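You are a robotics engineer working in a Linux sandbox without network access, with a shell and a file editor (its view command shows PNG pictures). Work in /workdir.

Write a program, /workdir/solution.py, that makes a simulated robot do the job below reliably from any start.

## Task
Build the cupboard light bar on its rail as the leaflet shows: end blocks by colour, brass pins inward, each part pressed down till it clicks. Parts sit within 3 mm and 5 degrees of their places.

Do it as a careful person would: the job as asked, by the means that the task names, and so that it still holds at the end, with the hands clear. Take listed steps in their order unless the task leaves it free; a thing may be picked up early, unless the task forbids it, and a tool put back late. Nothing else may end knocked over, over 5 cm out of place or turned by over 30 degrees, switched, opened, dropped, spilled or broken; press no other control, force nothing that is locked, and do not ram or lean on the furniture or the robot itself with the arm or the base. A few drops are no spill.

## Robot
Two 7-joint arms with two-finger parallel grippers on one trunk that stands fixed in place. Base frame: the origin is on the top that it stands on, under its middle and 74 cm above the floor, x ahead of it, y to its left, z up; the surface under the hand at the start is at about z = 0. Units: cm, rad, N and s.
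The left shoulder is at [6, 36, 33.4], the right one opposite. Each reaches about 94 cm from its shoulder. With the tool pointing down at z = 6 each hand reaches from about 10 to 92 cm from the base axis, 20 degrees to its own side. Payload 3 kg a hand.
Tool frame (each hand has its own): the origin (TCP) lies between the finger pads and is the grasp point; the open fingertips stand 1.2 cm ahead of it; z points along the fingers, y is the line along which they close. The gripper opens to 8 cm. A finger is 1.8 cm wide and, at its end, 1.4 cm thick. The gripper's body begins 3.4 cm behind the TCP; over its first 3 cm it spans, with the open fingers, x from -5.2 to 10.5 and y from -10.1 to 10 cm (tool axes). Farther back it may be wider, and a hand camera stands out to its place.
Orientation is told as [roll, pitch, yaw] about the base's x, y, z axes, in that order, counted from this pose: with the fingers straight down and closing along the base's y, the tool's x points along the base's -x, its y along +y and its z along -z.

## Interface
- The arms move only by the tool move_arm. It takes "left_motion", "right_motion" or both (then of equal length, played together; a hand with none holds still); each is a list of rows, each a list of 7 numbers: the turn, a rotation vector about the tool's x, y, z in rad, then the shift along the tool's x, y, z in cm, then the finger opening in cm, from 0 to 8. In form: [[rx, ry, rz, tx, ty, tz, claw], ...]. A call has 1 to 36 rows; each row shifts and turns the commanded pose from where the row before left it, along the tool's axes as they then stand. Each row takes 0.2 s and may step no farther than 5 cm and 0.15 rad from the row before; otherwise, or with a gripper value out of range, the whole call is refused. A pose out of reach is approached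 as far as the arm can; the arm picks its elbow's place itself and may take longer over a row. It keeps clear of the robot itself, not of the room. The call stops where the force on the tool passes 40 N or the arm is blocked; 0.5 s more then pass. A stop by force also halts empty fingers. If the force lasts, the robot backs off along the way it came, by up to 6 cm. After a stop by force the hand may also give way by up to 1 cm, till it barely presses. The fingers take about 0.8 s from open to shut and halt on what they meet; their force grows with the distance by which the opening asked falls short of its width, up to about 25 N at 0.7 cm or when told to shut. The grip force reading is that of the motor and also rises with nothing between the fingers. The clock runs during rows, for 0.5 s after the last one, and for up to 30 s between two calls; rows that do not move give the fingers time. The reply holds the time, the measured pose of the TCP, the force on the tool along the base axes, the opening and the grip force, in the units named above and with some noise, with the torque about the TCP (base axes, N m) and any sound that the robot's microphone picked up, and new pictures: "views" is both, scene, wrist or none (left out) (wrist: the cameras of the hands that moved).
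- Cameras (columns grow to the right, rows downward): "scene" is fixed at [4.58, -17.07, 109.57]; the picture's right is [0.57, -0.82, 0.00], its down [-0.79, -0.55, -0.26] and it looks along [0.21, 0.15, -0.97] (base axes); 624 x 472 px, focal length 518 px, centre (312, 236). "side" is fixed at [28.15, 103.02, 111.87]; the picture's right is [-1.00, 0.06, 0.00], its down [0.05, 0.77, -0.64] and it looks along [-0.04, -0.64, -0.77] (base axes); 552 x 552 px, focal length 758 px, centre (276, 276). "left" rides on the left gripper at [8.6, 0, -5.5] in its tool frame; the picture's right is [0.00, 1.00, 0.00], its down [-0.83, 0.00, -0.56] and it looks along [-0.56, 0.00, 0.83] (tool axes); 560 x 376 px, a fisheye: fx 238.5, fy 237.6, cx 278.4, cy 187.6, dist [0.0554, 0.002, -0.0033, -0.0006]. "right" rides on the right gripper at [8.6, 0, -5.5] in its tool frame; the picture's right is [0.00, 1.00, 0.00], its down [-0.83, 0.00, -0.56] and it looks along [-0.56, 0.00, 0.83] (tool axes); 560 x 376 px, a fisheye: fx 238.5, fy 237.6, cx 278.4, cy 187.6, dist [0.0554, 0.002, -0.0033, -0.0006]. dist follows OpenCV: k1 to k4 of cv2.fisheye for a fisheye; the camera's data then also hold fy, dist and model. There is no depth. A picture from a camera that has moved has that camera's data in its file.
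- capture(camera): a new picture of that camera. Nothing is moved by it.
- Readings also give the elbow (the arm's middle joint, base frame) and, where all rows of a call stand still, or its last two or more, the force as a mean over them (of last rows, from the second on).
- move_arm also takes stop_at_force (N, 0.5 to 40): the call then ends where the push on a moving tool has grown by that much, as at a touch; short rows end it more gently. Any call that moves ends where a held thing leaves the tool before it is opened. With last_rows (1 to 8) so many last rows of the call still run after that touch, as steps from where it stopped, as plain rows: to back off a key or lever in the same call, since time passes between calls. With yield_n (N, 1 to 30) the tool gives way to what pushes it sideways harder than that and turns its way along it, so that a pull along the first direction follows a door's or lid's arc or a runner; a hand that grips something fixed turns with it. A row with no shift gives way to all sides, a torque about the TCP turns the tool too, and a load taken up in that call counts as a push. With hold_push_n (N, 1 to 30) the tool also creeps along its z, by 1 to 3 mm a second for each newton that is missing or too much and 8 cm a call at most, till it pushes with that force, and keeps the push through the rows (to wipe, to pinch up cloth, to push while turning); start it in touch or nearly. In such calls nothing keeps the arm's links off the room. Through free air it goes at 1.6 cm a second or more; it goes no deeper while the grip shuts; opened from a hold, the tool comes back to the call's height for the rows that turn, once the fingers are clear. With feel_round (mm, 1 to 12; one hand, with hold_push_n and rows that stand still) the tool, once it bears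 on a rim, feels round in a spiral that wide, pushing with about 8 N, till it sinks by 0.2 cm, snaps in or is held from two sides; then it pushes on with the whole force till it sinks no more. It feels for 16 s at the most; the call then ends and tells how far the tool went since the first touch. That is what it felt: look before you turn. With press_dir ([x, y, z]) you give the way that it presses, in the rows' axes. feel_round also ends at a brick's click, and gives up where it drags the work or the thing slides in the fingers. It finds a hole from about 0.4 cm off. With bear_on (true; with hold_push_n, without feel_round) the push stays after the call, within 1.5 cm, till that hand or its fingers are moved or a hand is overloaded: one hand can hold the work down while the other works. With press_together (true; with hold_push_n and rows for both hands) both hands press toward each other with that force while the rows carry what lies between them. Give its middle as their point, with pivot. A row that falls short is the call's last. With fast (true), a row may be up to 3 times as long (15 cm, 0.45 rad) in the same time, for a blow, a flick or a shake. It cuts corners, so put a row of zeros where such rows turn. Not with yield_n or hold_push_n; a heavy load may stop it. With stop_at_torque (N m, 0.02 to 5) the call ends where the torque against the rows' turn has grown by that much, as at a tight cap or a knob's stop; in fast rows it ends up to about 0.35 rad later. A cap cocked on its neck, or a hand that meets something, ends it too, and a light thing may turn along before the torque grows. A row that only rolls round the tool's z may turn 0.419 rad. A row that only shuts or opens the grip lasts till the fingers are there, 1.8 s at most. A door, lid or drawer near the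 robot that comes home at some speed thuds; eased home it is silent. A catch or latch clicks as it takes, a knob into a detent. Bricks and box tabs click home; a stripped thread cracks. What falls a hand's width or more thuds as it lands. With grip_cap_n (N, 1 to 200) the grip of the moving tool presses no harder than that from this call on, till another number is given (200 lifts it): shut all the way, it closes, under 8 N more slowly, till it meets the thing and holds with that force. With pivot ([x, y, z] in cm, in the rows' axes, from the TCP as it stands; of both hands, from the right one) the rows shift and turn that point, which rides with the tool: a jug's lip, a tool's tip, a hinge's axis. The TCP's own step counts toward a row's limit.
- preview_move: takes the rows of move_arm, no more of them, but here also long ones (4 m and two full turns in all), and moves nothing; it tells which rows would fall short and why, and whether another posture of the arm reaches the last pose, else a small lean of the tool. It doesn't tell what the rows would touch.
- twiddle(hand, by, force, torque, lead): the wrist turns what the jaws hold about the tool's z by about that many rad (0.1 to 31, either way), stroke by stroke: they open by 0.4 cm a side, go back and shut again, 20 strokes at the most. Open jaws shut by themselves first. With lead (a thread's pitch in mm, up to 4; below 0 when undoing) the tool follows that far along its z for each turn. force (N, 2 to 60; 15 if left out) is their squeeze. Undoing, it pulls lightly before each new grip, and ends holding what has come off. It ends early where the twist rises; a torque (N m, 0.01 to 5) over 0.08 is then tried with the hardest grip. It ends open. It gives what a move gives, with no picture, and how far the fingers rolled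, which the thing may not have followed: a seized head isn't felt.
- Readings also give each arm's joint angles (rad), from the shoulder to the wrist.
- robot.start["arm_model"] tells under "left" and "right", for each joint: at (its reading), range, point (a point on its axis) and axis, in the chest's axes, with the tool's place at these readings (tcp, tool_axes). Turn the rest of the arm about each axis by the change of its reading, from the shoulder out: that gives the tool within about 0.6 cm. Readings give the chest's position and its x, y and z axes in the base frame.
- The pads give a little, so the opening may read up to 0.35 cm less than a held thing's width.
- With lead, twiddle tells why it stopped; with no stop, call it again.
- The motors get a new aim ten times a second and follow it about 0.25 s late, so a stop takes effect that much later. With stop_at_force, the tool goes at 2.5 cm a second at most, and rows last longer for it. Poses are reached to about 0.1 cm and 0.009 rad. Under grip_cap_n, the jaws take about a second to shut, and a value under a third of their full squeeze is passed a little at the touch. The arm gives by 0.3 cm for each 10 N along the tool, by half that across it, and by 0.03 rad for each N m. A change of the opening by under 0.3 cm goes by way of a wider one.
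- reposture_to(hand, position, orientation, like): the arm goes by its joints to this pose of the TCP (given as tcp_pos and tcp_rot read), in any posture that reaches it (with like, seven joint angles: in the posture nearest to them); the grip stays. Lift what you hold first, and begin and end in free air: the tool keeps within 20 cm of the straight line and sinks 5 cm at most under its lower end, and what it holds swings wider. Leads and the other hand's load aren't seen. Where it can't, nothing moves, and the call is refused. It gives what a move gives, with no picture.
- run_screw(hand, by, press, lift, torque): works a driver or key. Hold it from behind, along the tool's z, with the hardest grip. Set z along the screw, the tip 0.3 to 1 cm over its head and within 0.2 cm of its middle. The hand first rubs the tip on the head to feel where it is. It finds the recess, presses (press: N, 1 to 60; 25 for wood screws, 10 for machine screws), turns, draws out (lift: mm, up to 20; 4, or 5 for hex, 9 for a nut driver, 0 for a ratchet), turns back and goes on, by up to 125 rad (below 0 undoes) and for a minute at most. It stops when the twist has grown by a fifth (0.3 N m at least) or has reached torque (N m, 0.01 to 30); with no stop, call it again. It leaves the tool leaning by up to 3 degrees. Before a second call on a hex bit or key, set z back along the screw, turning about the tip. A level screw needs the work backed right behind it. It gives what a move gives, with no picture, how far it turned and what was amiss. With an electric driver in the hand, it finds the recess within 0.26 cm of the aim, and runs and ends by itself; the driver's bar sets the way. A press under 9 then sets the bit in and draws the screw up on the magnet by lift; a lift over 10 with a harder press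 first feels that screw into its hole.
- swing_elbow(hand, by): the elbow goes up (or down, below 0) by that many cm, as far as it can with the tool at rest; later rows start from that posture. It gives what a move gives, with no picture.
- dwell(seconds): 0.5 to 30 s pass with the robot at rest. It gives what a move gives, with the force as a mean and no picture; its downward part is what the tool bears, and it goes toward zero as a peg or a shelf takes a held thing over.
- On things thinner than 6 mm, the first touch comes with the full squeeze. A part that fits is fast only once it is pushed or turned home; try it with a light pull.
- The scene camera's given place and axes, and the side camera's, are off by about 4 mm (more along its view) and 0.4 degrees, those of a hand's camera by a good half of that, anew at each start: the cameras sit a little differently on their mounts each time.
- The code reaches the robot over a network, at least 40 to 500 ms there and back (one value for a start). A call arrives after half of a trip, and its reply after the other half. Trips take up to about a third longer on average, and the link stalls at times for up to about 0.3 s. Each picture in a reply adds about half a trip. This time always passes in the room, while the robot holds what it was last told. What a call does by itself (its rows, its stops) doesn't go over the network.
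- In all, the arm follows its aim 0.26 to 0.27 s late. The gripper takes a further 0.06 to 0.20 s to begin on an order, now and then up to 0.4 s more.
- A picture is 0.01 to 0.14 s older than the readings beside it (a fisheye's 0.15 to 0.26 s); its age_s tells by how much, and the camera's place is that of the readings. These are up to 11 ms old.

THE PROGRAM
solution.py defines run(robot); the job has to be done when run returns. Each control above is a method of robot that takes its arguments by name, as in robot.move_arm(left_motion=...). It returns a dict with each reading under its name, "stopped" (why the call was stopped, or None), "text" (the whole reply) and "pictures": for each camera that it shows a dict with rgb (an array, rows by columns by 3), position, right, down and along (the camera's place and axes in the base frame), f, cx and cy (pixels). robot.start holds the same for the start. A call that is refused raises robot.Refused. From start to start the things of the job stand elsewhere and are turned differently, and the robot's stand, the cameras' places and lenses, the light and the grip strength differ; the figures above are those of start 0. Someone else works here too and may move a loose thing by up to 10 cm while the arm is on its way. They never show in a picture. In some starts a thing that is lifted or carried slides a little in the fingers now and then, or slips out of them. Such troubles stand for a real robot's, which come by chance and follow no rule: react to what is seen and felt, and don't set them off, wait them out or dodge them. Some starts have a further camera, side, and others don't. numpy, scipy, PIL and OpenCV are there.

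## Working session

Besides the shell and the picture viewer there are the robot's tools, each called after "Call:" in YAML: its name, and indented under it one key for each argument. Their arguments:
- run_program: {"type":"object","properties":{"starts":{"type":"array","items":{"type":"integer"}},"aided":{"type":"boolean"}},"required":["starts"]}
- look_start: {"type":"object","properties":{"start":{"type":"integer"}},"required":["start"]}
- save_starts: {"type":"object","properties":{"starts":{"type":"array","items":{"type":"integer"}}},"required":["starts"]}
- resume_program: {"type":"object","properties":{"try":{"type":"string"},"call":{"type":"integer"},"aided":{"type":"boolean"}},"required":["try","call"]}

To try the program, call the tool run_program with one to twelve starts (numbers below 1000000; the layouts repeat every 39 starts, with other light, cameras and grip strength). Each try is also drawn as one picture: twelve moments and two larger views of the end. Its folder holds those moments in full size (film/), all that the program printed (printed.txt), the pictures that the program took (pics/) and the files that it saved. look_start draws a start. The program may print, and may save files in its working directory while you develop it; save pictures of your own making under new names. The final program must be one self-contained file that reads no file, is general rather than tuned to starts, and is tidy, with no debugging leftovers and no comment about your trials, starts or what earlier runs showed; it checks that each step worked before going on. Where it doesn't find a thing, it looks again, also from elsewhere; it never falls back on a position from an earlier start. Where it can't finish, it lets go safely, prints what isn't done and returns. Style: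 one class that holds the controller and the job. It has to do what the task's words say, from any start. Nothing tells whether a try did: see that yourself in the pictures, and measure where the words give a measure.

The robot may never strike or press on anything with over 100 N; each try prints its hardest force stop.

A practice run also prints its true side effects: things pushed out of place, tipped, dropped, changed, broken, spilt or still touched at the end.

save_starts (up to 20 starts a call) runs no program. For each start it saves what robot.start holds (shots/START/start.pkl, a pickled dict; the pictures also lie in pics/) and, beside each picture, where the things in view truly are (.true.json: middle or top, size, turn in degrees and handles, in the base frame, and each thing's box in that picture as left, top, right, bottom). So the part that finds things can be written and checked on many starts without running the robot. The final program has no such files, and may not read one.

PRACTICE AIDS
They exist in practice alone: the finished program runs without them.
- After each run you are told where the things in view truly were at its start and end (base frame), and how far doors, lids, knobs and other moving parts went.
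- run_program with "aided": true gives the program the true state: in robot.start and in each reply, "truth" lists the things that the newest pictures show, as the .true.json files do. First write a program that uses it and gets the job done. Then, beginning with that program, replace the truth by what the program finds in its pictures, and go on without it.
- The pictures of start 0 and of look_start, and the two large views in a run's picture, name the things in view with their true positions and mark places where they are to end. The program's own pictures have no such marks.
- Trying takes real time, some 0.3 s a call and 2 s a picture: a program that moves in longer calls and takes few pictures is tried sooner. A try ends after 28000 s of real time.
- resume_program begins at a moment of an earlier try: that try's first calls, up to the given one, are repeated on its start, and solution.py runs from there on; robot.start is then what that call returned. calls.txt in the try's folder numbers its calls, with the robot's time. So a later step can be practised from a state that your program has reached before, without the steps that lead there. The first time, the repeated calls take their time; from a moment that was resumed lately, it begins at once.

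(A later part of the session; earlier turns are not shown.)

```bash
sed -n 1,470p /workdir/solution.py
```

```text
"""Builds a cupboard light bar on its rail: lamp modules, end blocks, link pieces and covers, in the leaflet's order.

Lengths are in cm, angles in rad and forces in N. A pose is a 4 x 4 frame in the base frame; a thing's own frame lies
in the middle of its foot, with x along its length.
"""
from contextlib import suppress
from heapq import merge
from itertools import chain, islice, product
from types import SimpleNamespace

import cv2
import numpy as np
from scipy import ndimage
from scipy.sparse import csgraph
from scipy.spatial.distance import cdist
from scipy.spatial.transform import Rotation

HANDS = ('left', 'right')
SIDE = {'left': 1, 'right': -1}
DOWN = np.diag([-1., 1., -1., 1.])
CAMERA = np.array([8.6, 0, -5.5])
CLUTTER_HEIGHT = 29.0
PARTS_HEIGHT = 3.3
CELL = 0.5

# The robot's shape, as balls (x, y, z, radius) in the tool's frame.
HAND_BALLS = np.array(
    [(0, y, -5.5, 2.2) for y in np.linspace(-8.1, 8.1, 7)]
    + [(0, y, -8.7, 2.7) for y in np.linspace(-7.5, 7.5, 5)]
    + [(x, y, -4.2, 0.85) for x in (-1.2, 1.2) for y in (-9.5, 9.5)]
    + [(-3.7, 0, -5.5, 1.8), (-3.7, 0, -7.2, 1.8), (9.1, -0.7, -6.6, 1.6), (9.1, 0.7, -6.6, 1.6), (5.5, 0, -8, 1.2),
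       (0, -5.3, -13, 3.6), (0, 5.3, -13, 3.6), (0, 0, -13, 4.5), (0, 0, -19, 4.6), (0, 0, -25, 4.6)])
FINGER_BALLS = np.array([(-0.3, 0.7, 0.5, 0.75), (0.3, 0.7, 0.5, 0.75), (0, 0.8, -0.7, 1.0), (0, 1.5, -2.3, 1.2)])
WRIST_BALLS = np.array([(0, 0, -1, 2.5), (0, -6, -7, 5), (0, 6, -7, 5), (8, 0, -6, 3), (0, 0, -14, 6), (0, 0, -20, 5), (0, 0, -25, 5)])
# For each of three joints: the joint whose axis runs along the limb, and balls as (along that, along its own axis, radius).
LIMBS = {1: (2, [(1.5, -6.1, 8.6), (1.5, 6.1, 8.6), (14, 0, 6.5), (24, 0, 6.5)]), 3: (4, [(0, -5.5, 6.8), (0, 5.5, 6.8)]),
         5: (4, [(-29, 0, 6.5), (-22, 0, 6), (-15.5, 5, 5), (-8, 8.5, 4.6), (0, 7.5, 5), (0, 0, 5.5)])}
SHOULDER, ARM, FOREARM, WRIST = slice(0, 2), slice(2, 12), slice(6, 12), slice(12, None)
# The angles of the first six joints from which the search for a posture sets out.
POSTURES = np.array([(0, 0.3, 0, 2.3, 0, 0.6)] + [np.multiply(q, (s, 1, s, 1, s, 1)) for s in (1, -1) for q in (
    (0.6, 0.5, -0.6, 2.3, 0.4, 0.6), (1.2, 0.9, -1.1, 2.4, 0.9, 0.9), (1.4, 1.3, -1.4, 2.5, 1.3, 1.2), (0.6, 0.4, -0.7, 2.7, 2.4, 0.1))])

# Half the length, half the width and the height.
SIZE = {'lamp': (4.95, 1.4, 1.4), 'power block': (2.05, 1.4, 1.4), 'sensor block': (2.05, 1.4, 1.4),
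        'link': (1.4, 0.9, 1.4), 'cover': (3.45, 1.8, 2.3), 'rail': (25.25, 2.2, 1.2)}
# In the order of assembly: how far along the rail, from its middle toward the blue end, how high and how turned.
PLACES = {'lamp': [(u, 0.5, 0) for u in (-15, -5, 5, 15)], 'power block': [(-22.05, 0.5, 0)],
          'sensor block': [(22.05, 0.5, np.pi)], 'link': [(u, 1.9, 0) for u in (-20, -10, 0, 10, 20)],
          'cover': [(u, 0.5, 0) for u in (-15, -5, 5, 15)]}
TINT = {'bright': (.58, .58, .58), 'dark': (-.58, -.58, -.58), 'orange': (.7, 0, -.7), 'red': (.8, -.4, -.4),
        'blue': (-.7, 0, .7), 'any': (0, 0, 0)}
TABLE, ORANGE, RED, BLUE, DARK, WHITE = range(6)
# How much each of these colour classes, and being seen at all, speaks for a kind of part.
LOOKS = {'lamp': (0, 0, 0, 0, 1, 0.9, 0), 'power block': (0, 0, 1, 0, 0.3, 0, 0), 'sensor block': (0, 0, 0, 1, 0.3, 0, 0),
         'link': (0, 1, 0, 0, 0, 0, 0), 'cover': (-0.9, -0.9, -0.9, -0.9, -0.6, 0.1, 0.9)}
# How far from the middle the two holes in a part's foot lie.
HOLES = {'lamp': 3, 'power block': 1, 'sensor block': 1, 'link': 0.75}
OUTLINE, CREASE, PRINT = range(3)
# How far a fit may shift and turn a thing or a camera: x, y, z, roll, pitch, yaw.
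FLAT = (3, 3, 1e-3, 1e-4, 1e-4, 0.3)
FREE = (1, 1, 1, 0.3, 0.3, 0.3)
MOUNT = (0.3, 0.3, 0.4, 0.006, 0.006, 0.006)
BEVEL = 0.03
SHRINK = 0.2
LEAFLET_SLOPE = 1.65
# A smaller patch of the table's colour, in pixels, may be print on a leaflet.
SMALLEST_PATCH = 700

GRIP_DEPTH = {'cover': 1.3, 'rail': 1.0}
PLAY = 0.9
CARRY_HEIGHT = 4.1
LOOK_HEIGHT = 5.5
PITCHES = (0, 0.25, -0.2, 0.5, 0.7, -0.38, 0.85, 0.93, 1.0, -0.55, -0.68)
# Leaning farther than this, a fingertip bears on its smooth edge and drags poorly.
SKID_PITCH = 0.9
ROLLS = (0, 0.15, -0.15, 0.3, -0.3, 0.45, -0.45, 0.62, -0.62)
# The price of a part's coming to rest on its +x, +y, +z, -x, -y or -z face.
RESTING = (14, 12, 26, 14, 12, 0)
LONGEST_SLIDE = 14
LONGEST_RAIL_SHIFT = 4.5
MOUNTING, LAYING, SLIDING = range(3)

# How far above its seat a part first meets what it goes into or over.
ENTRY = {'lamp': 0.6, 'power block': 0.6, 'sensor block': 0.6, 'link': 0.8, 'cover': 1.4}
RAIL_KNOWN = (0.3, 0.3, 1e-3, 1e-4, 1e-4, 0.02)
TUMBLED = (0.3, 0.3, 0.3, 0.02, 0.02, 0.02)
HELD_FIRMLY = (0.3, 0.1, 0.005, 0.002, 0.002, 0.006)
HELD_ANYHOW = (0.6, 0.1, 0.4, 0.004, 0.2, 0.006)
# First guesses at how far the rail has moved along itself and a held part has sunk, each with the reach of the search.
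RAIL_GUESSES = ((0, 0.8), (0, 0.3), (0.8, 0.5), (-0.8, 0.5))
SLIP_GUESSES = ((0, 0.8), (0.35, 0.3), (0.7, 0.3))
SUNK = 0.25
SEATED_WITHIN = 0.45
PRESS_FORCE = 12
FEEL_FORCE = 20
AWKWARD = 12
MOST_DETOURS = 10
MOST_STEPS = 90
MOST_SETBACKS = 30
MOST_REPEATS = 12


def pose(x=0., y=0., z=0., roll=0., pitch=0., yaw=0.):
    values = np.stack(np.broadcast_arrays(x, y, z, roll, pitch, yaw), -1).astype(float)
    out = np.zeros(values.shape[:-1] + (4, 4))
    out[..., :3, :3] = Rotation.from_euler('xyz', values[..., 3:].reshape(-1, 3)).as_matrix().reshape(out[..., :3, :3].shape)
    out[..., :3, 3], out[..., 3, 3] = values[..., :3], 1
    return out


def apply(frame, points):
    return points @ np.swapaxes(frame[..., :3, :3], -1, -2) + frame[..., None, :3, 3]


def heading(frame):
    return np.arctan2(frame[..., 1, 0], frame[..., 0, 0])


def wrap(angle):
    return (angle + np.pi) % (2 * np.pi) - np.pi


def raised(frame, by):
    return pose(z=by) @ frame


def backed(tool, by):
    """The tool drawn upward in the plane of its fingers."""
    return pose(*by * ((0, 0, 1) - tool[2, 1] * tool[:3, 1])) @ tool


def cheapest(cost, count):
    order = np.argsort(cost)[:count]
    return order[np.isfinite(cost[order])]


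def varied(cost, frames, count, price):
    """Like cheapest, but each choice raises the cost of the poses that are much like it."""
    cost, chosen = cost.copy(), []
    while len(chosen) < count and np.isfinite(cost).any():
        chosen.append(cost.argmin())
        cost += price * (np.linalg.norm((frames - frames[chosen[-1]]) * (1, 1, 1, 0.2), axis=(1, 2)) < 0.45)
        cost[chosen[-1]] = np.inf
    return np.array(chosen, int)


def require(condition, otherwise):
    if not condition:
        raise RuntimeError(otherwise)


def ramp(value, low, high):
    return np.clip((value - low) / (high - low), 0, 1)


def outline(kind):
    """Points along the four long edges of a thing's box."""
    length, width, height = SIZE[kind]
    return np.array(list(product(np.linspace(-length, length, int(length) + 2), (-width, width), (0, height))))


def middle(thing):
    return thing.pose[:3, 3] + thing.pose[:3, 2] * SIZE[thing.kind][2] / 2


def lies_flat(thing):
    return thing.pose[2, 2] > 0.995 and thing.pose[2, 3] < 0.3


def flattened(frame):
    return pose(*frame[:2, 3], yaw=heading(frame))


def box_edges(low, high, tint, mode, step=0.2):
    """Sample points on a box's edges; each row: point, tangent, the two faces' normals, tint, mode."""
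    rows, unit, ends = [], np.eye(3), (low, high)
    for axis, a, b in product(range(2 if mode == PRINT else 3), (0, 1), (1,) if mode == PRINT else (0, 1)):
        i, j = np.delete(range(3), axis)
        count = max(1, int((high[axis] - low[axis] - 0.4) / step + 1.01))
        for along in (low[axis] + high[axis]) / 2 + (np.arange(count) - (count - 1) / 2) * step:
            point = unit[axis] * along + unit[i] * ends[a][i] + unit[j] * ends[b][j]
            rows.append([*point, *unit[axis], *unit[j] * (2 * b - 1), *unit[i] * (2 * a - 1), *TINT[tint], mode])
    return np.array(rows)


def openings(spots, length=0.34, width=0.34):
    """The edges of dark openings in a part's underside."""
    rows = np.vstack([box_edges((x - length, -width, 0), (x + length, width, 0), 'dark', PRINT, 0.15) for x in spots])
    rows[:, [5, 8, 11]] *= -1
    return rows


def shape_of(kind):
    """The edges by which a thing is fitted to a picture, and the boxes that it fills."""
    length, width, height = np.subtract(SIZE[kind], BEVEL)
    body = ((-length, -width, BEVEL), (length, width, height))
    pin = lambda x: ((x - 0.25, -0.25, 1.4), (x + 0.25, 0.25, 2.15))
    holes = openings(np.multiply((-1, 1), HOLES.get(kind, 0)))
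    if kind == 'lamp':
        edges = [box_edges(*body, 'dark', OUTLINE, 0.35), box_edges((-3.375, -0.92, 0), (3.375, 0.92, 1.42), 'bright', PRINT)]
        edges += [box_edges((x - 0.255, -0.255, 0), (x + 0.255, 0.255, 1.45), 'orange', PRINT) for x in np.arange(-2, 3) * 1.3]
        return np.vstack(edges + [holes]), [body, pin(-4.25), pin(4.25)]
    if kind == 'link':
        return np.vstack([box_edges(*body, 'orange', OUTLINE, 0.12), holes]), [body]
    if kind == 'cover':
        roof = ((-length, -1.5, 2 + BEVEL), (length, 1.5, height))
        walls = [((-length, y, BEVEL), (length, y + 0.3 - 2 * BEVEL, 2)) for y in (-width, 1.5 + BEVEL)]
        edges = [box_edges(*box, 'any', CREASE) for box in (body, roof, *walls)] + [openings([0], length, 1.5)]
        return np.vstack([rows[rows[:, 3 + axis] == 1] for rows, axis in zip(edges, (0, 1, 2, 2, 0))]), [body]
    if kind != 'rail':
        edges = np.vstack([box_edges(*body, 'red' if kind == 'power block' else 'blue', CREASE), holes])
        return edges, [body, pin(1.35), ((-1.75, -0.75, 1.4), (-0.25, 0.75, 2.25))]
    edges = box_edges((-24.7, -2.18, 0), (24.7, 2.18, 0.85), 'bright', OUTLINE, 0.5)
    edges, boxes = [edges[edges[:, 3] == 1]], [((-24.7, y - 0.14, 0), (24.7, y + 0.14, 0.85)) for y in (-2.04, 2.04)]
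    for end, tint in ((-1, 'red'), (1, 'blue')):
        boxes.append(((end * 24.97 - 0.25, -width, BEVEL), (end * 24.97 + 0.25, width, height)))
        cap = box_edges(*boxes[-1], tint, OUTLINE)
        edges += [cap[abs(cap[:, 0]) > 24.8], box_edges((end * 22.39 - 2.19, -1.68, 0), (end * 22.39 + 2.19, 1.68, 0.51), tint, PRINT)]
    return np.vstack(edges), boxes


def hidden(eye, points, solids):
    """Which points lie behind one of the boxes, as seen from the eye."""
    out = np.zeros(len(points), bool)
    for frame, boxes in solids:
        origin = (eye - frame[:3, 3]) @ frame[:3, :3]
        rays = (points - eye) @ frame[:3, :3] + 1e-9
        low, high = (np.swapaxes(boxes, 0, 1)[:, :, None] - origin) / rays
        enter, leave = np.minimum(low, high).max(-1), np.maximum(low, high).min(-1)
        out |= ((enter < leave) & (leave > 0) & ((1 - enter) * np.linalg.norm(rays, axis=1) > 0.15)).any(0)
    return out


def leverage(frame, points, gradient):
    """How the misses of points that ride with a frame change with its shifts and turns."""
    return np.hstack([gradient @ frame[:3, :3], np.cross(points - frame[:3, 3], gradient) @ frame[:3, :3]])


def thinned(views):
    """Views with no more than the map of the room needs."""
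    return [SimpleNamespace(**{**vars(view), 'rgb': None, 'colours': None, 'free': None}) for view in views]


def shortfall(gap, least, wanted):
    """The price of a clearance: nothing from the wanted one up, endless below the least."""
    return np.where(gap < least, np.inf, 6 * (np.maximum(0, wanted - gap) / (wanted - least)) ** 2)


def leaning(pitch, roll, yaw):
    """A tool that points down but for these turns; the pitch is about the line along which the fingers close."""
    return pose(roll=roll, yaw=yaw) @ pose(pitch=pitch) @ DOWN


def lean_of(tool):
    return Rotation.from_matrix((tool @ DOWN)[:3, :3]).as_euler('yxz')


def fingertips(tools, openings):
    """The outer corners of the fingertips."""
    corners = np.array(list(product((-0.9, 0.9), (-1, 1), (1.2,))))
    return apply(tools, corners + np.multiply.outer(np.asarray(openings) / 2 + 0.4, corners * (0, 1, 0)))


class LightBar:
    """Builds the cupboard light bar on its rail."""

    def __init__(self, robot):
        self.robot = robot
        self.reply = robot.start
        self.arms = {hand: self.read_arm(hand) for hand in HANDS}
        for hand, arm in self.arms.items():
            arm.rest = self.postures(hand, (pose(30, 50 * SIDE[hand], 55) @ DOWN)[None])[0][0]
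        self.aim = {hand: self.tool(hand) for hand in HANDS}
        self.opening = {hand: 8.0 for hand in HANDS}
        self.busy = None
        self.wall = 60.0
        self.corner = None
        self.field = None
        self.first_field = None
        self.random = np.random.default_rng(0)
        self.clicks = 0
        self.clicked = False
        self.pop_spot = np.zeros(3)
        self.pressed_again = set()
        self.shapes = {kind: shape_of(kind) for kind in SIZE}
        self.mounts = {camera: np.eye(4) for camera in ('scene',) + HANDS}
        self.table_hues = {camera: [] for camera in self.mounts}
        self.rail = None
        self.loose = []
        self.seated = []
        self.shunned = []
        self.snags = []
        self.lost = []
        self.views = []
        self.extra_views = []
        self.inspected = []
        self.stale = True
        self.rail_goal = None
        self.carried = None
        self.faults = []

    # Arms

    def read_arm(self, hand):
        model = self.reply['arm_model'][hand]
        chest = pose(*self.reply['chest position'])
        chest[:3, :3] = np.transpose(self.reply['chest axes'])
        tool = pose(*model['tcp'])
        tool[:3, :3] = np.transpose(model['tool_axes'])
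        axes = np.array(model['axis']) @ chest[:3, :3].T
        axes /= np.linalg.norm(axes, axis=1, keepdims=True)
        low, high = np.transpose(model['range'])
        return SimpleNamespace(at=np.array(model['at']), low=low, high=high, axes=axes,
                               points=apply(chest, np.array(model['point'])), tool=chest @ tool)

    def tool(self, hand):
        return pose(*self.reply[hand + '_tcp_pos'], *self.reply[hand + '_tcp_rot']) @ DOWN

    def joints(self, hand):
        return np.array(self.reply[hand + '_joint angles'])

    def forward(self, hand, q):
        arm = self.arms[hand]
        frame = np.tile(np.eye(4), (len(q), 1, 1))
        points, axes = [], []
        for point, axis, angle in zip(arm.points, arm.axes, (q - arm.at).T):
            points.append(frame[:, :3, :3] @ point + frame[:, :3, 3])
            axes.append(frame[:, :3, :3] @ axis)
            step = np.tile(np.eye(4), (len(q), 1, 1))
            step[:, :3, :3] = Rotation.from_rotvec(angle[:, None] * axis).as_matrix()
            step[:, :3, 3] = point - step[:, :3, :3] @ point
            frame = frame @ step
        return frame @ arm.tool, np.stack(points, 1), np.stack(axes, 1)

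    def inverse(self, hand, q, goal, steps):
        arm = self.arms[hand]
        for step in range(steps + 1):
            tool, points, axes = self.forward(hand, q)
            turn = Rotation.from_matrix(goal[..., :3, :3] @ tool[:, :3, :3].transpose(0, 2, 1)).as_rotvec()
            error = np.hstack([(goal[..., :3, 3] - tool[:, :3, 3]) / 30, turn])
            if step == steps:
                return q, np.linalg.norm(error, axis=1) < 0.004
            jacobian = np.dstack([np.cross(axes, tool[:, None, :3, 3] - points) / 30, axes])
            for _ in range(2):
                change = (jacobian @ np.linalg.solve(jacobian.transpose(0, 2, 1) @ jacobian + 1e-4 * np.eye(6), error[..., None]))[..., 0]
                at_stop = np.where(change > 0, arm.high - q, q - arm.low) < 0.021
                jacobian[at_stop] = 0
                if not at_stop.any():
                    break
            change /= np.maximum(1, abs(change).max(1, keepdims=True) / 0.4)
            q = np.clip(q + change, arm.low + 0.02, arm.high - 0.02)

    def postures(self, hand, goals):
        arm = self.arms[hand]
        goals = np.repeat(goals, len(POSTURES), 0)
        bearing = np.arctan2(*(goals[:, 1::-1, 3] - arm.points[0, 1::-1]).T)
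        middle = (arm.low[6] + arm.high[6]) / 2
        q = np.zeros((len(goals), 7))
        q[:, :6] = np.tile(POSTURES, (len(goals) // len(POSTURES), 1))
        q[:, 0] += bearing * arm.axes[0, 2]
        tool, _, axes = self.forward(hand, q)
        q[:, 6] = middle + wrap((heading(goals @ DOWN) - heading(tool @ DOWN)) * np.sign(axes[:, 6, 2]) - middle)
        return self.inverse(hand, np.clip(q, arm.low, arm.high), goals, 14)

    def follow(self, hand, q, path):
        track, good = [], True
        for index in range(path.shape[-3]):
            q, reached = self.inverse(hand, q, path[..., index, :, :], 3)
            track.append(q)
            good = good & reached
        return np.stack(track, 1), good

    def strain(self, hand, q):
        arm = self.arms[hand]
        margin = np.minimum(q - arm.low, arm.high - q)
        margin[..., 3] = np.minimum(margin[..., 3] * 2, q[..., 3] - 0.55)
        twist = 0.3 * abs(q[..., 4]) + 0.8 * q[..., 2] ** 2 + 5 * np.maximum(0, abs(q[..., 2]) - 1.6)
        return 2 * (np.maximum(0, 0.35 - margin).max(-1) / 0.25) ** 2 + 4 * np.maximum(0, q[..., 3] - 2.7) + twist

    def hand_balls(self, tool, opening):
        balls = np.vstack([FINGER_BALLS, FINGER_BALLS * (1, -1, 1, 1), HAND_BALLS])
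        slide = np.outer(np.repeat((0.5, -0.5, 0), (len(FINGER_BALLS), len(FINGER_BALLS), len(HAND_BALLS))), (0, 1, 0))
        return apply(tool, balls[:, :3] + np.multiply.outer(opening, slide)), balls[:, 3]

    def arm_balls(self, hand, q):
        tool, points, axes = self.forward(hand, q)
        centres = [points[:, [joint]] - SIDE[hand] * np.array(balls)[:, :2] @ axes[:, [limb, joint]]
                   for joint, (limb, balls) in LIMBS.items()]
        radii = [ball[-1] for _, balls in LIMBS.values() for ball in balls]
        return np.concatenate([*centres, apply(tool, WRIST_BALLS[:, :3])], 1), np.r_[radii, WRIST_BALLS[:, 3]]

    def room_gap(self, points, at_first=False):
        if self.field is None:
            gap = points[..., 2] - CLUTTER_HEIGHT
        else:
            cells = np.moveaxis((points - self.corner) / CELL, -1, 0)
            gap = ndimage.map_coordinates(self.first_field if at_first else self.field, cells, order=1, mode='nearest')
            gap = np.maximum(gap, points[..., 2] - CLUTTER_HEIGHT)
        return np.minimum(gap, self.wall - points[..., 0])

    def body_gap(self, points):
        x, y, z = np.moveaxis(points, -1, 0)
        gaps = [np.hypot(x, y) - 3.8, np.maximum(np.maximum(x - 7.8, abs(y) - 3.2), z - 5)]
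        for arm in self.arms.values():
            bx, by, bz = arm.points[0]
            gaps += [np.hypot(np.hypot(x - bx, y - by), np.maximum(0, z - top)) - radius for top, radius in ((12.5, 10.1), (bz, 7))]
        return np.min(gaps, 0)

    def hand_gaps(self, tool, opening):
        centres, radii = self.hand_balls(tool, opening)
        return (self.room_gap(centres) - radii).min(-1), (self.body_gap(centres) - radii).min(-1)

    def gaps(self, hand, q, opening, with_hand=True):
        """How far the arm in these postures keeps from the room, and from the robot with its other arm at rest."""
        flat, other = q.reshape(-1, 7), HANDS[hand == 'left']
        room, body = self.hand_gaps(self.forward(hand, flat)[0], opening) if with_hand else (np.inf, np.inf)
        centres, radii = self.arm_balls(hand, flat)
        room = np.minimum(room, (np.minimum(self.room_gap(centres[:, ARM]), centres[:, ARM, 2]) - radii[ARM]).min(-1))
        body = np.minimum(body, (self.body_gap(centres[:, FOREARM]) - radii[FOREARM]).min(-1))
        body = np.minimum(body, (np.linalg.norm(centres[..., :2], axis=-1) - 3.8 - radii)[:, ARM].min(-1))
        folded = np.linalg.norm(centres[:, WRIST, None] - centres[:, None, SHOULDER], axis=-1) - radii[WRIST, None] - radii[SHOULDER]
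        body = np.minimum(body, folded.min((1, 2)))
        others = self.arm_balls(other, self.arms[other].rest[None])[0][0]
        for index, radius in enumerate(radii):
            body = np.minimum(body, (cdist(centres[:, index], others) - radii).min(1) - radius)
        return room.reshape(q.shape[:-1]), body.reshape(q.shape[:-1])

    def rows(self, hand, path, step, turn_step=0.14):
        rows, now = [], self.aim[hand]
        for goal in path:
            turn = Rotation.from_matrix(now[:3, :3].T @ goal[:3, :3]).as_rotvec()
            shift = goal[:3, 3] - now[:3, 3]
            count = int(max(np.linalg.norm(shift) / step, np.linalg.norm(turn) / turn_step)) + 1
            for index in range(count):
                axes = now[:3, :3] @ Rotation.from_rotvec(turn * index / count).as_matrix()
                rows.append([*(turn / count).tolist(), *(shift @ axes / count).tolist(), self.opening[hand]])
            now = goal
        return rows

    def listen(self, reply):
        """A part snaps as it clicks in and pops as it comes loose again."""
        sounds = str(reply.get('heard'))
        self.clicks += sounds.count('snap') - sounds.count('pop')
        self.clicked |= 'snap' in sounds
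        if 'pop' in sounds:
            self.pop_spot, self.pressed_again = self.tool(self.busy or 'left')[:3, 3], set()

    def note(self, reply):
        self.reply = reply
        self.listen(reply)

    def move(self, hand, path, step=4.0, rest=0, **options):
        """Takes the tool through these poses on straight lines; tells whether it got to the last."""
        rows = self.rows(hand, path, step) + [[0.] * 6 + [self.opening[hand]]] * rest
        for first in range(0, len(rows), 36):
            self.note(self.robot.move_arm(**{hand + '_motion': rows[first:first + 36]}, views='none', **options))
            if self.reply['stopped'] or 'out of reach' in self.reply['text']:
                self.aim[hand] = self.tool(hand)
                return False
        self.aim[hand] = path[-1] if len(path) else self.aim[hand]
        return True

    def set_fingers(self, hand, opening):
        if self.opening[hand] != min(opening, 8):
            self.opening[hand] = float(min(opening, 8))
            self.move(hand, [], rest=2)

    def bear_down(self, hand, force, path=(), **options):
        """Pushes straight down with this force, also along a path."""
        self.move(hand, path, hold_push_n=force, press_dir=(-self.aim[hand][2, :3]).tolist(), **options)
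```

```bash
sed -n 471,920p /workdir/solution.py
```

```text
        self.aim[hand] = self.tool(hand)

    def elbow_clear(self, hand, path):
        """Whether the arm, from the posture that it has taken, keeps off the room along this path; lifts the elbow if need be."""
        for lift in (8, 0):
            track = self.follow(hand, self.joints(hand)[None], np.array(path))[0]
            if self.gaps(hand, track, 0, with_hand=False)[0].min() > 0.2:
                return True
            if lift:
                self.note(self.robot.swing_elbow(hand=hand, by=lift))
        return False

    def can_follow(self, hand, path):
        rows = self.rows(hand, path, np.inf, np.inf)
        text = self.robot.preview_move(**{hand + '_motion': rows})['text']
        return 'fall short' not in text and self.elbow_clear(hand, path)

    def reposture(self, hand, goal, like):
        angles = Rotation.from_matrix((goal @ DOWN)[:3, :3]).as_euler('xyz')
        try:
            self.note(self.robot.reposture_to(hand=hand, position=goal[:3, 3].tolist(), orientation=angles.tolist(), like=like.tolist()))
        except self.robot.Refused:
            return False
        self.aim[hand] = self.tool(hand) if self.reply['stopped'] else goal
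        return True

    def glide(self, hand, path):
        """Like move, for an empty hand in free air, but only if the arm can follow."""
        arrived = self.can_follow(hand, path) and self.move(hand, path)
        require(not self.reply.get('stopped'), 'the arm was stopped on its way')
        return arrived

    def swing(self, hand, q):
        """Goes to a posture on a straight line of the joints, in stretches so straight that the arm seeks no other way;
        tells whether the arm could."""
        line = np.linspace(self.joints(hand), q, 21)
        tools, first = self.forward(hand, line)[0], 0
        for last in range(1, len(line)):
            spots = tools[first:last + 2, :3, 3]
            stray = np.linalg.norm(spots - np.linspace(spots[0], spots[-1], len(spots)), axis=1).max()
            sag = spots[[0, -1], 2].min() - spots[:, 2].min()
            if last == len(line) - 1 or stray > min(spots[:, 2].min() / 2, 15) or sag > 3:
                if not self.reposture(hand, tools[last], line[last]):
                    return self.glide(hand, tools[first + 1:])
                require(not self.reply['stopped'], 'the arm was stopped on its way')
                first = last
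        return True

    def settle(self, hand, goal):
        """A short, exact step; going by the joints leaves less offset than going by rows."""
        if self.reposture(hand, goal, self.inverse(hand, self.joints(hand)[None], goal, 5)[0][0]):
            return
        self.move(hand, [goal], step=1, rest=2)
        for _ in range(3):
            self.move(hand, [pose(*0.7 * (goal - self.tool(hand))[:3, 3]) @ self.aim[hand]])

    def rises(self, hand, q, least):
        """This posture and those straight above it to which the hand can rise with so much room, and their heights."""
        tool = self.forward(hand, q[None])[0][0]
        stops, lifts = [q], [0]
        for lift in np.subtract((12, 22, CLUTTER_HEIGHT + 7, CLUTTER_HEIGHT + 16), tool[2, 3]):
            if lift > 2:
                track, good = self.follow(hand, stops[-1][None], raised(tool, np.linspace(lifts[-1], lift, 6)))
                if not good[0] or (np.min(self.gaps(hand, track[0], self.opening[hand]), 1) < least).any():
                    break
                stops.append(track[0, -1])
                lifts.append(lift)
        return np.array(stops), np.array(lifts)

    def line_cost(self, hand, sources, targets, room, body):
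        """The price of going straight between these postures; endless where the arm keeps less clear than this."""
        line = np.linspace(sources, targets, 30, axis=1)
        free, apart = (gap.min(1) for gap in self.gaps(hand, line, self.opening[hand]))
        centres, radii = self.hand_balls(self.forward(hand, line.reshape(-1, 7))[0], self.opening[hand])
        lowest = (centres[..., 2] - radii).reshape(len(line), -1).min(1)
        free = np.minimum(free, lowest - PARTS_HEIGHT)
        cost = 20 * np.maximum(0, 3 - free) + 20 * np.maximum(0, -apart) + np.maximum(0, 13 - lowest)
        cost += abs(line[:, 0] - line[:, -1]).max(1) / 4 + 1.5
        return np.where((free > min(room, 1)) & (apart > min(body, 0) - 1), cost, np.inf)

    def escapes(self, hand, q, room, body):
        """Postures with more room to which the arm can go straight from this one."""
        arm = self.arms[hand]
        tries = np.clip(q + self.random.normal(size=(300, 7)) * self.random.uniform(0.1, 0.6, (300, 1)), arm.low + 0.1, arm.high - 0.1)
        cost = self.line_cost(hand, q, tries, room, body) - 3 * np.minimum(*self.gaps(hand, tries, self.opening[hand]))
        return tries[cheapest(cost, 12)]

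    def way(self, hand, start, goal, room, body):
        """A clear way between two postures: straight up by so much, by the joints through these stops, and straight down."""
        (ups, up), (downs, down) = (self.rises(hand, q, np.minimum((room, body), (0.3, -0.3))) for q in (start, goal))
        vias = self.arms[hand].rest + np.outer((0, -0.6, -1.2, 0.6), np.eye(7)[0]) * SIDE[hand] * self.arms[hand].axes[0, 2]
        vias[:, 6] = (start[6] + goal[6]) / 2
        stops = np.vstack([ups, downs, vias])
        for cramped in (False, True):
            stops = np.vstack([stops] + [self.escapes(hand, q, room, body) for q in (ups[-1], downs[-1]) * cramped])
            first, second = np.triu_indices(len(stops), 1)
            graph = np.zeros((len(stops),) * 2)
            graph[first, second] = self.line_cost(hand, stops[first], stops[second], room, body)
            cost, before = csgraph.dijkstra(graph, directed=False, indices=range(len(ups)), return_predecessors=True)
            cost = cost[:, len(ups):len(ups) + len(downs)] + (up[:, None] + down) / 30
            if np.isfinite(cost.min()):
                first, last = np.unravel_index(cost.argmin(), cost.shape)
                order = [len(ups) + last]
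                while before[first, order[0]] != first:
                    order.insert(0, before[first, order[0]])
                return up[first], stops[order], down[last]

    def make_way(self, hand, goal, tries=4):
        """Follows a clear way to a posture. The arm picks its elbow's place itself, so each leg is checked from where it truly is."""
        room, body = (gap.min() - 0.3 for gap in self.gaps(hand, np.stack([self.joints(hand), goal]), self.opening[hand]))
        way = tries and self.way(hand, self.joints(hand), goal, room, body)
        if not way:
            return False
        up, stops, down = way
        self.busy = hand
        if up and not self.move(hand, [raised(self.aim[hand], up)]):
            return False
        for q in stops:
            if np.isinf(self.line_cost(hand, self.joints(hand), q[None], min(room, 1) - 0.2, min(body, 0) - 0.2)[0]):
                return self.make_way(hand, goal, tries - 1)
            if not self.swing(hand, q):
                return False
        return not down or self.glide(hand, [raised(self.aim[hand], -down)])

    def travel(self, hand, goal, opening):
        """Takes an empty hand to a posture and an opening, over all that stands in the way; tells whether there was a way."""
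        if self.busy not in (None, hand):
            self.park(self.busy)
        self.set_fingers(hand, min(self.opening[hand], opening))
        arrived = self.make_way(hand, goal)
        if arrived:
            self.set_fingers(hand, opening)
        return arrived

    def park(self, hand):
        self.busy = hand
        if not self.travel(hand, self.arms[hand].rest, 8):
            self.move(hand, [raised(self.aim[hand], max(0, CLUTTER_HEIGHT + 12 - self.aim[hand][2, 3]))])
            if not self.travel(hand, self.arms[hand].rest, 8):
                self.swing(hand, self.arms[hand].rest)
        self.busy = None

    def vantage(self, x, y, z, facing, price):
        """The hand and the posture that put a camera, looking down, at the best of these points; None if there are none."""
        goals = pose(x, y, z, pitch=-0.35, yaw=facing) @ DOWN @ pose(*-CAMERA)
        best = (np.inf,)
        for hand in HANDS:
            q, good = self.postures(hand, goals)
            room, body = self.gaps(hand, q, 8)
            cost = price + np.maximum(0, -goals[:, 1, 3] * SIDE[hand]) / 5 - SIDE[hand] * np.clip(y[0], -20, 20) / 20
            cost = np.repeat(cost, len(POSTURES)) + self.strain(hand, q)
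            cost[~good | (room < 2.5) | (body < 2)] = np.inf
            if cost.min() < best[0]:
                best = (cost.min(), hand, q[cost.argmin()])
        return best[1:] or None

    def overview(self, x, y, z, facing):
        """A vantage at or near this point."""
        turn, dx, dy = np.array(list(product((0, 0.8, -0.8, 1.6, -1.6), (0, 5, 10), (0, 6, -6)))).T
        return self.vantage(x + dx * np.sign(35 - x), y + dy, z, facing + turn, 2 * abs(turn) + np.hypot(dx, dy) / 3)

    def close_up(self, spot, facing):
        """A vantage from which a spot is seen from near by, about in this direction."""
        turn, back, height = np.array(list(product((0, 0.35, -0.35, 0.7, -0.7), (0.45, 0.15, 0.7), (18, 24, 30)))).T
        x, y = spot[:2, None] - back * height * [np.cos(facing + turn), np.sin(facing + turn)]
        return self.vantage(x, y, height, facing + turn, 4 * abs(turn) + 8 * abs(back - 0.45) + height / 2)

    # Sight

    def look(self, camera):
        reply = self.robot.capture(camera=camera)
        self.listen(reply)
        return self.view_of(camera, reply['pictures'][camera])

    def view_of(self, camera, picture):
        frame = np.eye(4)
        frame[:3] = np.transpose([picture[key] for key in ('right', 'down', 'along', 'position')])
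        fisheye = picture.get('model') == 'fisheye'
        lens = (lambda angle: angle * np.polyval([*picture['dist'][::-1], 1], angle * angle)) if fisheye else np.tan
        focal, centre = np.array([(picture['f'], picture.get('fy', picture['f'])), (picture['cx'], picture['cy'])])
        view = SimpleNamespace(camera=camera, frame=frame, rgb=picture['rgb'], lens=lens, focal=focal, centre=centre)
        height, width = view.rgb.shape[:2]
        pixels = np.dstack(np.meshgrid(np.arange(1.5, width, 4), np.arange(1.5, height, 4)))
        flat = (pixels.reshape(-1, 2) - view.centre) / view.focal
        radius = np.linalg.norm(flat, axis=1)
        angle = np.interp(radius, lens(np.linspace(0, 1.5, 300)), np.linspace(0, 1.5, 300))
        rays = np.c_[flat * (np.sin(angle) / radius)[:, None], np.cos(angle)] @ frame[:3, :3].T
        blocked = self.robot_in_view(camera, frame[:3, 3], rays) | (camera in HANDS) & (radius * view.focal[0] > width / 2 - 14)
        view.free = cv2.resize(1 - blocked.reshape(pixels.shape[:2]).astype(np.float32), (width, height))
        ground = frame[0, 3] - rays[:, 0] * frame[2, 3] / np.minimum(rays[:, 2], -1e-3)
        view.colours = self.colours(view, (~blocked & (rays[:, 2] < -0.6) & (ground > 0) & (ground < 52)).reshape(pixels.shape[:2]))
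        patches = ndimage.label(np.pad(cv2.erode(view.colours[..., TABLE], np.ones((2, 2))) > 0.6 * 255, 1))[0]
        view.table = (patches > 0) & (np.bincount(patches.ravel()) > SMALLEST_PATCH)[patches]
        return view

    def robot_in_view(self, camera, eye, rays):
        balls = [(0, 0, z, 5) for z in range(2, 45, 4)]
        solids = []
        for hand in HANDS:
            centres, radii = self.arm_balls(hand, self.joints(hand)[None])
            balls += [(*centre, radius + 1.5) for centre, radius in zip(centres[0, ARM], radii[ARM])]
            balls += [(*self.arms[hand].points[0, :2], z, 9) for z in range(5, 42, 6)]
            half = self.reply[hand + '_opening'] / 2
            boxes = [((-3, -10.5, -11), (3, 10.5, -3.2))]
            boxes += [((-4.5, -4.5, -30), (4.5, 4.5, -11)), ((-5, -2, -9), (11, 2, -4))] * (hand != camera)
            for side in (-1, 1):
                for (x, y0, z0), (y1, z1) in (((1.0, -0.05, -1.2), (1.4, 1.3)), ((1.2, 0.3, -3.6), (2.8, -0.7))):
                    y0, y1 = sorted((side * (half + y0), side * (half + y1)))
                    boxes.append(((-x, y0, z0), (x, y1, z1)))
            solids.append((self.tool(hand), boxes))
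        balls = np.array(balls)
        offsets = balls[:, :3] - eye
        tangents = np.sqrt(np.maximum((offsets ** 2).sum(1) - balls[:, 3] ** 2, 1))
        outside = np.linalg.norm(offsets, axis=1) > balls[:, 3]
        return (rays @ offsets.T > tangents)[:, outside].any(1) | hidden(eye, eye + 200 * rays, solids)

    def colours(self, view, bench):
        """Per pixel, how well (0 to 255) it matches each colour class, judged against the table's own colour."""
        rgb = cv2.GaussianBlur(view.rgb.astype(np.float32), (0, 0), 0.7) + 3
        coarse = cv2.resize(rgb, bench.shape[::-1], interpolation=cv2.INTER_AREA)
        blueness, light = np.log(coarse[..., 2] / coarse[..., 0]), np.log(coarse.mean(2))
        hues = self.table_hues[view.camera]
        if bench.sum() > 300 and view.frame[2, 3] > 25:
            hue = np.percentile(blueness[bench], 70, method='nearest')
            for _ in range(5):
                hue = blueness[bench & (abs(blueness - hue) < 0.03)].mean()
            hues.append(hue)
        table = abs(blueness - np.median(hues or [0.04])) < 0.035
        table = table & bench if (table & bench).sum() > 50 else table | (table.sum() < 50)
        table &= abs(light - np.percentile(light[table], 50, method='nearest')) < 0.35
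        level = np.median(light[table])
        weight = table.astype(np.float32)
        local = level + cv2.GaussianBlur((light - level) * weight, (0, 0), 9) / (cv2.GaussianBlur(weight, (0, 0), 9) + 0.02)
        tone = np.median(coarse[table] / coarse[table].mean(1, keepdims=True), 0)
        red, green, blue = np.moveaxis(rgb / tone / np.exp(cv2.resize(local, rgb.shape[1::-1]))[..., None], -1, 0)
        light, warmth = np.log((red + green + blue) / 3), np.log(red / blue)
        hue = (green - blue) / np.maximum(red - blue, 0.05)
        smooth = cv2.GaussianBlur(warmth, (0, 0), 1.0)
        vivid, dull = ramp(warmth, 0.35, 0.75), ramp(abs(warmth), 0.5, 0.3)
        classes = np.dstack([
            ramp(smooth, 0.06, 0.03) * ramp(smooth, -0.16, -0.1) * ramp(light, -0.6, -0.4) * ramp(light, 0.3, 0.2),
            vivid * ramp(hue, 0.2, 0.3) * ramp(hue, 0.54, 0.47), vivid * ramp(hue, 0.27, 0.17) * ramp(light, -1.4, -1.1),
            ramp(warmth, -0.35, -0.6) * ramp(light, -1.3, -1.0), dull * ramp(light, -0.4, -0.7),
            dull * ramp(light, 0.08, 0.24) * ramp(smooth, 0.02, 0.05), np.ones_like(light)])
        return np.rint(255 * classes * view.free[..., None]).astype(np.uint8)

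    def camera_frame(self, view):
        return view.frame @ self.mounts[view.camera]

    def project(self, view, points):
        frame = self.camera_frame(view)
        x, y, z = (frame[:3, :3].T @ (points - frame[:3, 3]).reshape(-1, 3).T)
        radius = np.sqrt(x * x + y * y) + 1e-9
        scale = view.lens(np.minimum(np.arctan2(radius, z), 1.5)) / radius
        return (view.centre + view.focal * np.c_[x * scale, y * scale]).reshape(points.shape[:-1] + (2,))

    @staticmethod
    def sample(image, pixels):
        pixels = pixels.astype(np.float32)
        return cv2.remap(image, pixels[..., 0], pixels[..., 1], cv2.INTER_LINEAR).astype(np.float32)

    def top_view(self, views, grid, height):
        """The colour classes on a level plane, averaged over the views; the last channel tells what was seen at all."""
        points = np.dstack([grid, np.full(grid.shape[:2], height)])
        total = 0
        for view in views:
            rays = view.frame[:3, 3] - points
            weight = (rays[..., 2] / np.linalg.norm(rays, axis=2)) ** 4 + 1e-3
            total = total + self.sample(view.colours, self.project(view, points)) * weight[..., None].astype(np.float32)
        return total / (total[..., -1:] + 1e-4)

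    @staticmethod
    def match(layers, limit, step):
        """Peaks of a template made of nested rectangles; each layer: map, weight, outer and inner half sizes."""
        reach = int(max(np.hypot(*layer[2]) for layer in layers) / step) + 1
        x, y = np.meshgrid(*[np.arange(-reach, reach + 1) * step] * 2, indexing='ij')
        turns, scores = np.radians(np.arange(0, 180, 10)), []
        for turn in turns:
            u, v = abs(x * np.cos(turn) + y * np.sin(turn)), abs(y * np.cos(turn) - x * np.sin(turn))
            score = 0
            for image, weight, *sizes in layers:
                outer, inner = (ramp(np.minimum(a - u, b - v), -step / 2, step / 2) * (a > 0) for a, b in sizes)
                template = np.float32((outer - inner) / (outer - inner).sum())
                score = score + weight * cv2.matchTemplate(np.pad(image, reach), template, cv2.TM_CCORR)
            scores.append(score)
        best = np.max(scores, 0)
        peaks = np.argwhere((best > limit) & (best == ndimage.maximum_filter(best, int(2.5 / step))))
        return sorted(((best[i, j], i, j, turns[np.argmax([s[i, j] for s in scores])]) for i, j in peaks), reverse=True)[:8]

    def candidates(self, views, low, high):
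        """Likely poses of things that lie flat in this rectangle of the table, best first."""
        step = 0.25
        grid = np.dstack(np.meshgrid(np.arange(low[0], high[0], step), np.arange(low[1], high[1], step), indexing='ij'))
        foot, top, roof = (self.top_view(views, grid, height) for height in (0.2, 1.35, 2.3))
        found = []
        for kind in PLACES:
            half, none = np.array(SIZE[kind][:2]), (0, 0)
            if kind == 'lamp':
                shade = top[..., DARK] - top[..., WHITE]
                layers = [(shade, 0.7, half, (3.5, 1.0)), (shade, -0.4, (3.3, 0.8), none),
                          (np.minimum(foot, top)[..., DARK], -0.5, half + 0.7, half)]
            else:
                colour = {'link': ORANGE, 'power block': RED, 'sensor block': BLUE, 'cover': WHITE}[kind]
                image = roof[..., WHITE] if kind == 'cover' else np.minimum(foot, top)[..., colour].copy()
                layers = [(image, 1.3 if 'block' in kind else 1, half, none), (image, -1, half + 0.7, half)]
            layers.append((np.maximum(foot, roof)[..., TABLE], 0.4, half + 1.6, half + 0.6))
            found += [SimpleNamespace(kind=kind, pose=pose(*grid[i, j], yaw=turn), score=score)
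                      for score, i, j, turn in self.match(layers, 0.72, step)]
        return found

    def find_pin(self, block, views):
        """Turns a block's frame so that its x points at the brass pin, away from the black knob."""
        if 'block' not in block.kind:
            return
        spots = apply(block.pose, np.array([[(end + dx, dy, 1.8) for dx, dy in product((-0.3, 0, 0.3), repeat=2)] for end in (1, -1)]))
        vote = 0
        for view in views:
            pixels = self.project(view, spots)
            ahead, behind = self.sample(view.rgb, pixels).max(2).mean(1)
            vote += self.sample(view.free, pixels).min() * (ahead - behind) / np.sum((view.frame[:3, 3] - block.pose[:3, 3]) ** 2) ** 2
        block.pose = block.pose @ pose(yaw=np.pi * (vote < 0))

    def find_foot(self, part, views):
        """Turns the frame of a link or a block over if that puts its foot where two dark holes are seen, or away from a face without."""
        if part.kind != 'link' and 'block' not in part.kind:
            return
        ring = np.array([(np.cos(turn), np.sin(turn), 0) for turn in np.arange(12) * np.pi / 6])
        rings = np.array([ring * radius + (end * HOLES[part.kind], 0, 0) for radius in (0.1, 0.55) for end in (1, -1)])
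        frames, votes = [part.pose, part.pose @ pose(z=SIZE[part.kind][2], roll=np.pi)], [0, 0]
        for view, (index, frame) in product(views, enumerate(frames)):
            ray, pixels = frame[:3, 3] - view.frame[:3, 3], self.project(view, apply(frame, rings))
            facing = ray @ frame[:3, 2] / np.linalg.norm(ray)
            if facing > 0.2 and self.sample(view.free, pixels).min() > 0.99:
                inner, outer = np.median(self.sample(view.rgb, pixels).max(2), 1).reshape(2, 2)
                votes[index] += facing * (ramp((inner / (outer + 1)).max(), 0.9, 0.6) - 0.5)
        part.pose = frames[np.argmax(votes)]

    def find_parts(self, views, low, high, doubt):
        """The parts that lie flat on the table within this rectangle, the surest first."""
        parts = [part for part in self.candidates(views, low, high) if self.box_gap(self.rail, part.pose[:3, 3]) > 0.1]
        if parts:
            self.fit(parts + [self.rail], views, (0.6, 0.4, 0.25, 0.15, 0.1), calibrate=('scene',) + HANDS, doubt=doubt)
        found = []
        for part in sorted(parts, key=lambda part: -part.support - part.score):
            if part.support > 0.5 and all(self.box_gap(other, part.pose[:3, 3]) > 0.1 for other in found):
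                found.append(part)
                self.find_pin(part, views)
        return found

    def tinted(self, kind, view):
        """The view with a single colour class, that of a kind of part; it counts less where a known thing may be its cause."""
        image = cv2.morphologyEx(np.clip(view.colours @ np.float32(LOOKS[kind]) / 255, 0, 1), cv2.MORPH_CLOSE, np.ones((7, 7)))
        known = np.zeros_like(image)
        for thing in self.things():
            if thing.kind in (kind, 'rail') or {kind, thing.kind} == {'lamp', 'cover'}:
                rings = self.project(view, apply(thing.pose, outline(thing.kind))).reshape(-1, 4, 2)
                for piece in np.hstack([rings[1:], rings[:-1]]):
                    cv2.fillConvexPoly(known, cv2.convexHull(piece.astype(np.int32)), 1)
        return SimpleNamespace(**{**vars(view), 'colours': np.dstack([image * (1 - 0.35 * known), view.free])})

    def jitter(self, count, spreads):
        """A column of changes of pose: none at all, then so many random ones."""
        return pose(*np.vstack([np.zeros(6), self.random.normal(size=(count, 6)) * spreads]).T)[:, None]

    def colour_boxes(self, kind, views, spot, reach):
        """Poses near a spot, in any attitude, in which all views show a part's box filled with its colour; best first.
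        Colour counts less over the robot and over what has stood about from the first."""
        step, half = 0.3, np.multiply(SIZE[kind], (1, 1, 0.5))
        across = np.arange(-reach - half[0], reach + half[0], step)
        grid = np.dstack(np.meshgrid(spot[0] + across, spot[1] + across, indexing='ij'))
        cells = np.stack([np.dstack([grid, np.full(grid.shape[:2], z)]) for z in np.arange(step / 2, 8, step)], 2)
        views = [self.tinted(kind, view) for view in views]
        volume = np.dstack([self.top_view(views, grid, z)[..., 0] for z in cells[0, 0, :, 2]]) ** 2
        clutter = np.minimum(self.room_gap(cells[:, :, :1], at_first=True), self.body_gap(cells[:, :, :1]))
        volume *= 0.4 + 0.6 * ramp(clutter - 0.4 * cells[..., 2], -0.6, 0.2)
        for thing in self.things():
            volume[self.box_gap(thing, cells) < 0] = 0
        lattice = np.array(list(product(np.linspace(-1, 1, int(half[0]) + 2), (-1, 0, 1), (-1, 0, 1))))
        lattice = lattice[abs(lattice).max(1) == 1]
        chance = volume.ravel() ** 3 * (abs(cells[..., :2] - spot[:2]).max(-1) < reach).ravel() + 1e-9
        centres = self.random.choice(cells.reshape(-1, 3), 3000, p=chance / chance.sum())
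        boxes = pose(*centres.T, *self.random.uniform(-1, 1, (3, 3000)) * ((np.pi,), (1.6 if half[0] < 4 else 0.5,), (np.pi,)))
        for spread in np.geomspace(1, 0.1, 12):
            shells = [apply(boxes, lattice * (half + margin)) - cells[0, 0, 0] for margin in (-0.2, 0.5)]
            inside, around = (ndimage.map_coordinates(volume, np.moveaxis(shell, -1, 0) / step, order=1).mean(1) for shell in shells)
            order = np.argsort(0.5 * around - inside)
            kept = order[:1]
            while len(kept) < 12:
                alike = abs(abs(np.linalg.inv(boxes[kept[-1]]) @ boxes[order])[:, :3] - np.eye(4)[:3]) @ (1, 1, 1, 0.4)
                order = order[alike.max(1) > 0.6]
                kept = np.r_[kept, order[:1] if len(order) else kept[:1]]
            best = boxes[kept]
            jitter = self.jitter(100, spread * np.array([0.6, 0.6, 0.6, 0.5, 0.8 / half[0], 0.8 / half[0]]))
            boxes = (best @ jitter).reshape(-1, 4, 4)
        return best

    def find_tumbled(self, kind, views, spot):
        """The pose of the part of this kind that lies near the spot in whatever attitude; None if there is none."""
        centre, parts, mounts = pose(z=SIZE[kind][2] / 2), [], self.mounts
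        rolls = pose(roll=np.arange(4) * np.pi / 2)
        boxes = (self.colour_boxes(kind, views, spot, 4)[:, None] @ rolls).reshape(-1, 4, 4)
        for _ in range(3):
            for box in boxes:
                parts.append(SimpleNamespace(kind=kind, pose=box @ np.linalg.inv(centre)))
                self.fit(parts[-1:], views, (0.6, 0.4, 0.2, 0.15), [FREE])
            best = max(parts, key=lambda part: part.evidence)
            self.mounts, parts = dict(mounts), [best]
            self.fit(parts, views, (0.2, 0.15), [FREE], HANDS, 0.15)
            jitter = self.jitter(3, (0.5, 0.3, 0.4, 0.4, 0.08, 0.08))
            boxes = (best.pose @ centre @ jitter @ rolls).reshape(-1, 4, 4)
        self.find_foot(best, views)
        level = SimpleNamespace(kind=kind, pose=flattened(best.pose))
        if best.pose[2, 2] > 0.95 and best.pose[2, 3] < 0.4:
            self.fit([level], views, (0.3, 0.2, 0.15), [FLAT], HANDS, 0.15)
            best = level if level.support > best.support - 0.06 else best
        self.find_pin(best, views)
        self.mounts = mounts
        return (flattened(best.pose) if lies_flat(best) else best.pose) if best.support > 0.55 else None

    def things(self, but=None):
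        """All that is known to lie on the table or to sit on the rail."""
        for part in self.seated:
            part.pose = self.rail.pose @ part.place
        return [thing for thing in self.loose + [self.rail] + self.seated if thing is not but]

    def model(self, thing):
        """Edges and boxes of a thing; the rail's include the parts that sit on it."""
        edges, boxes = self.shapes[thing.kind]
        for part in self.seated if thing.kind == 'rail' else ():
            more, solids = self.shapes[part.kind]
            more = more.copy()
            more[:, :3] = apply(part.place, more[:, :3])
            more[:, 3:12] = (more[:, 3:12].reshape(-1, 3) @ part.place[:3, :3].T).reshape(-1, 9)
            edges, boxes = np.vstack([edges, more]), boxes + list(np.sort(apply(part.place, np.array(solids)), 1))
        return edges, boxes

    def edges(self, view, frame, edges, solids, reach):
        """Finds a model's edges in a picture: points, the pixel miss across each, its gradient in space, a weight,
        and whether it is on the outline."""
        camera = self.camera_frame(view)
        points = apply(frame, edges[:, :3])
        toward = (camera[:3, 3] - points) @ frame[:3, :3]
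        distance = np.linalg.norm(toward, axis=1)
        first, second = (edges[:, 6:9] * toward).sum(1) > 0, (edges[:, 9:12] * toward).sum(1) > 0
        outline = np.where(edges[:, 15] == PRINT, first, first != second)
        pixels = self.project(view, points)
        keep = (outline | first & (edges[:, 15] == CREASE)) & (self.sample(view.free, pixels[None])[0] > 0.99)
        keep &= (pixels > 4).all(1) & (pixels < np.subtract(view.free.shape[::-1], 5)).all(1) & (distance < view.focal[0] / 3)
        keep[keep] = ~hidden(camera[:3, 3], points[keep], solids)
        if keep.sum() < 4:
```

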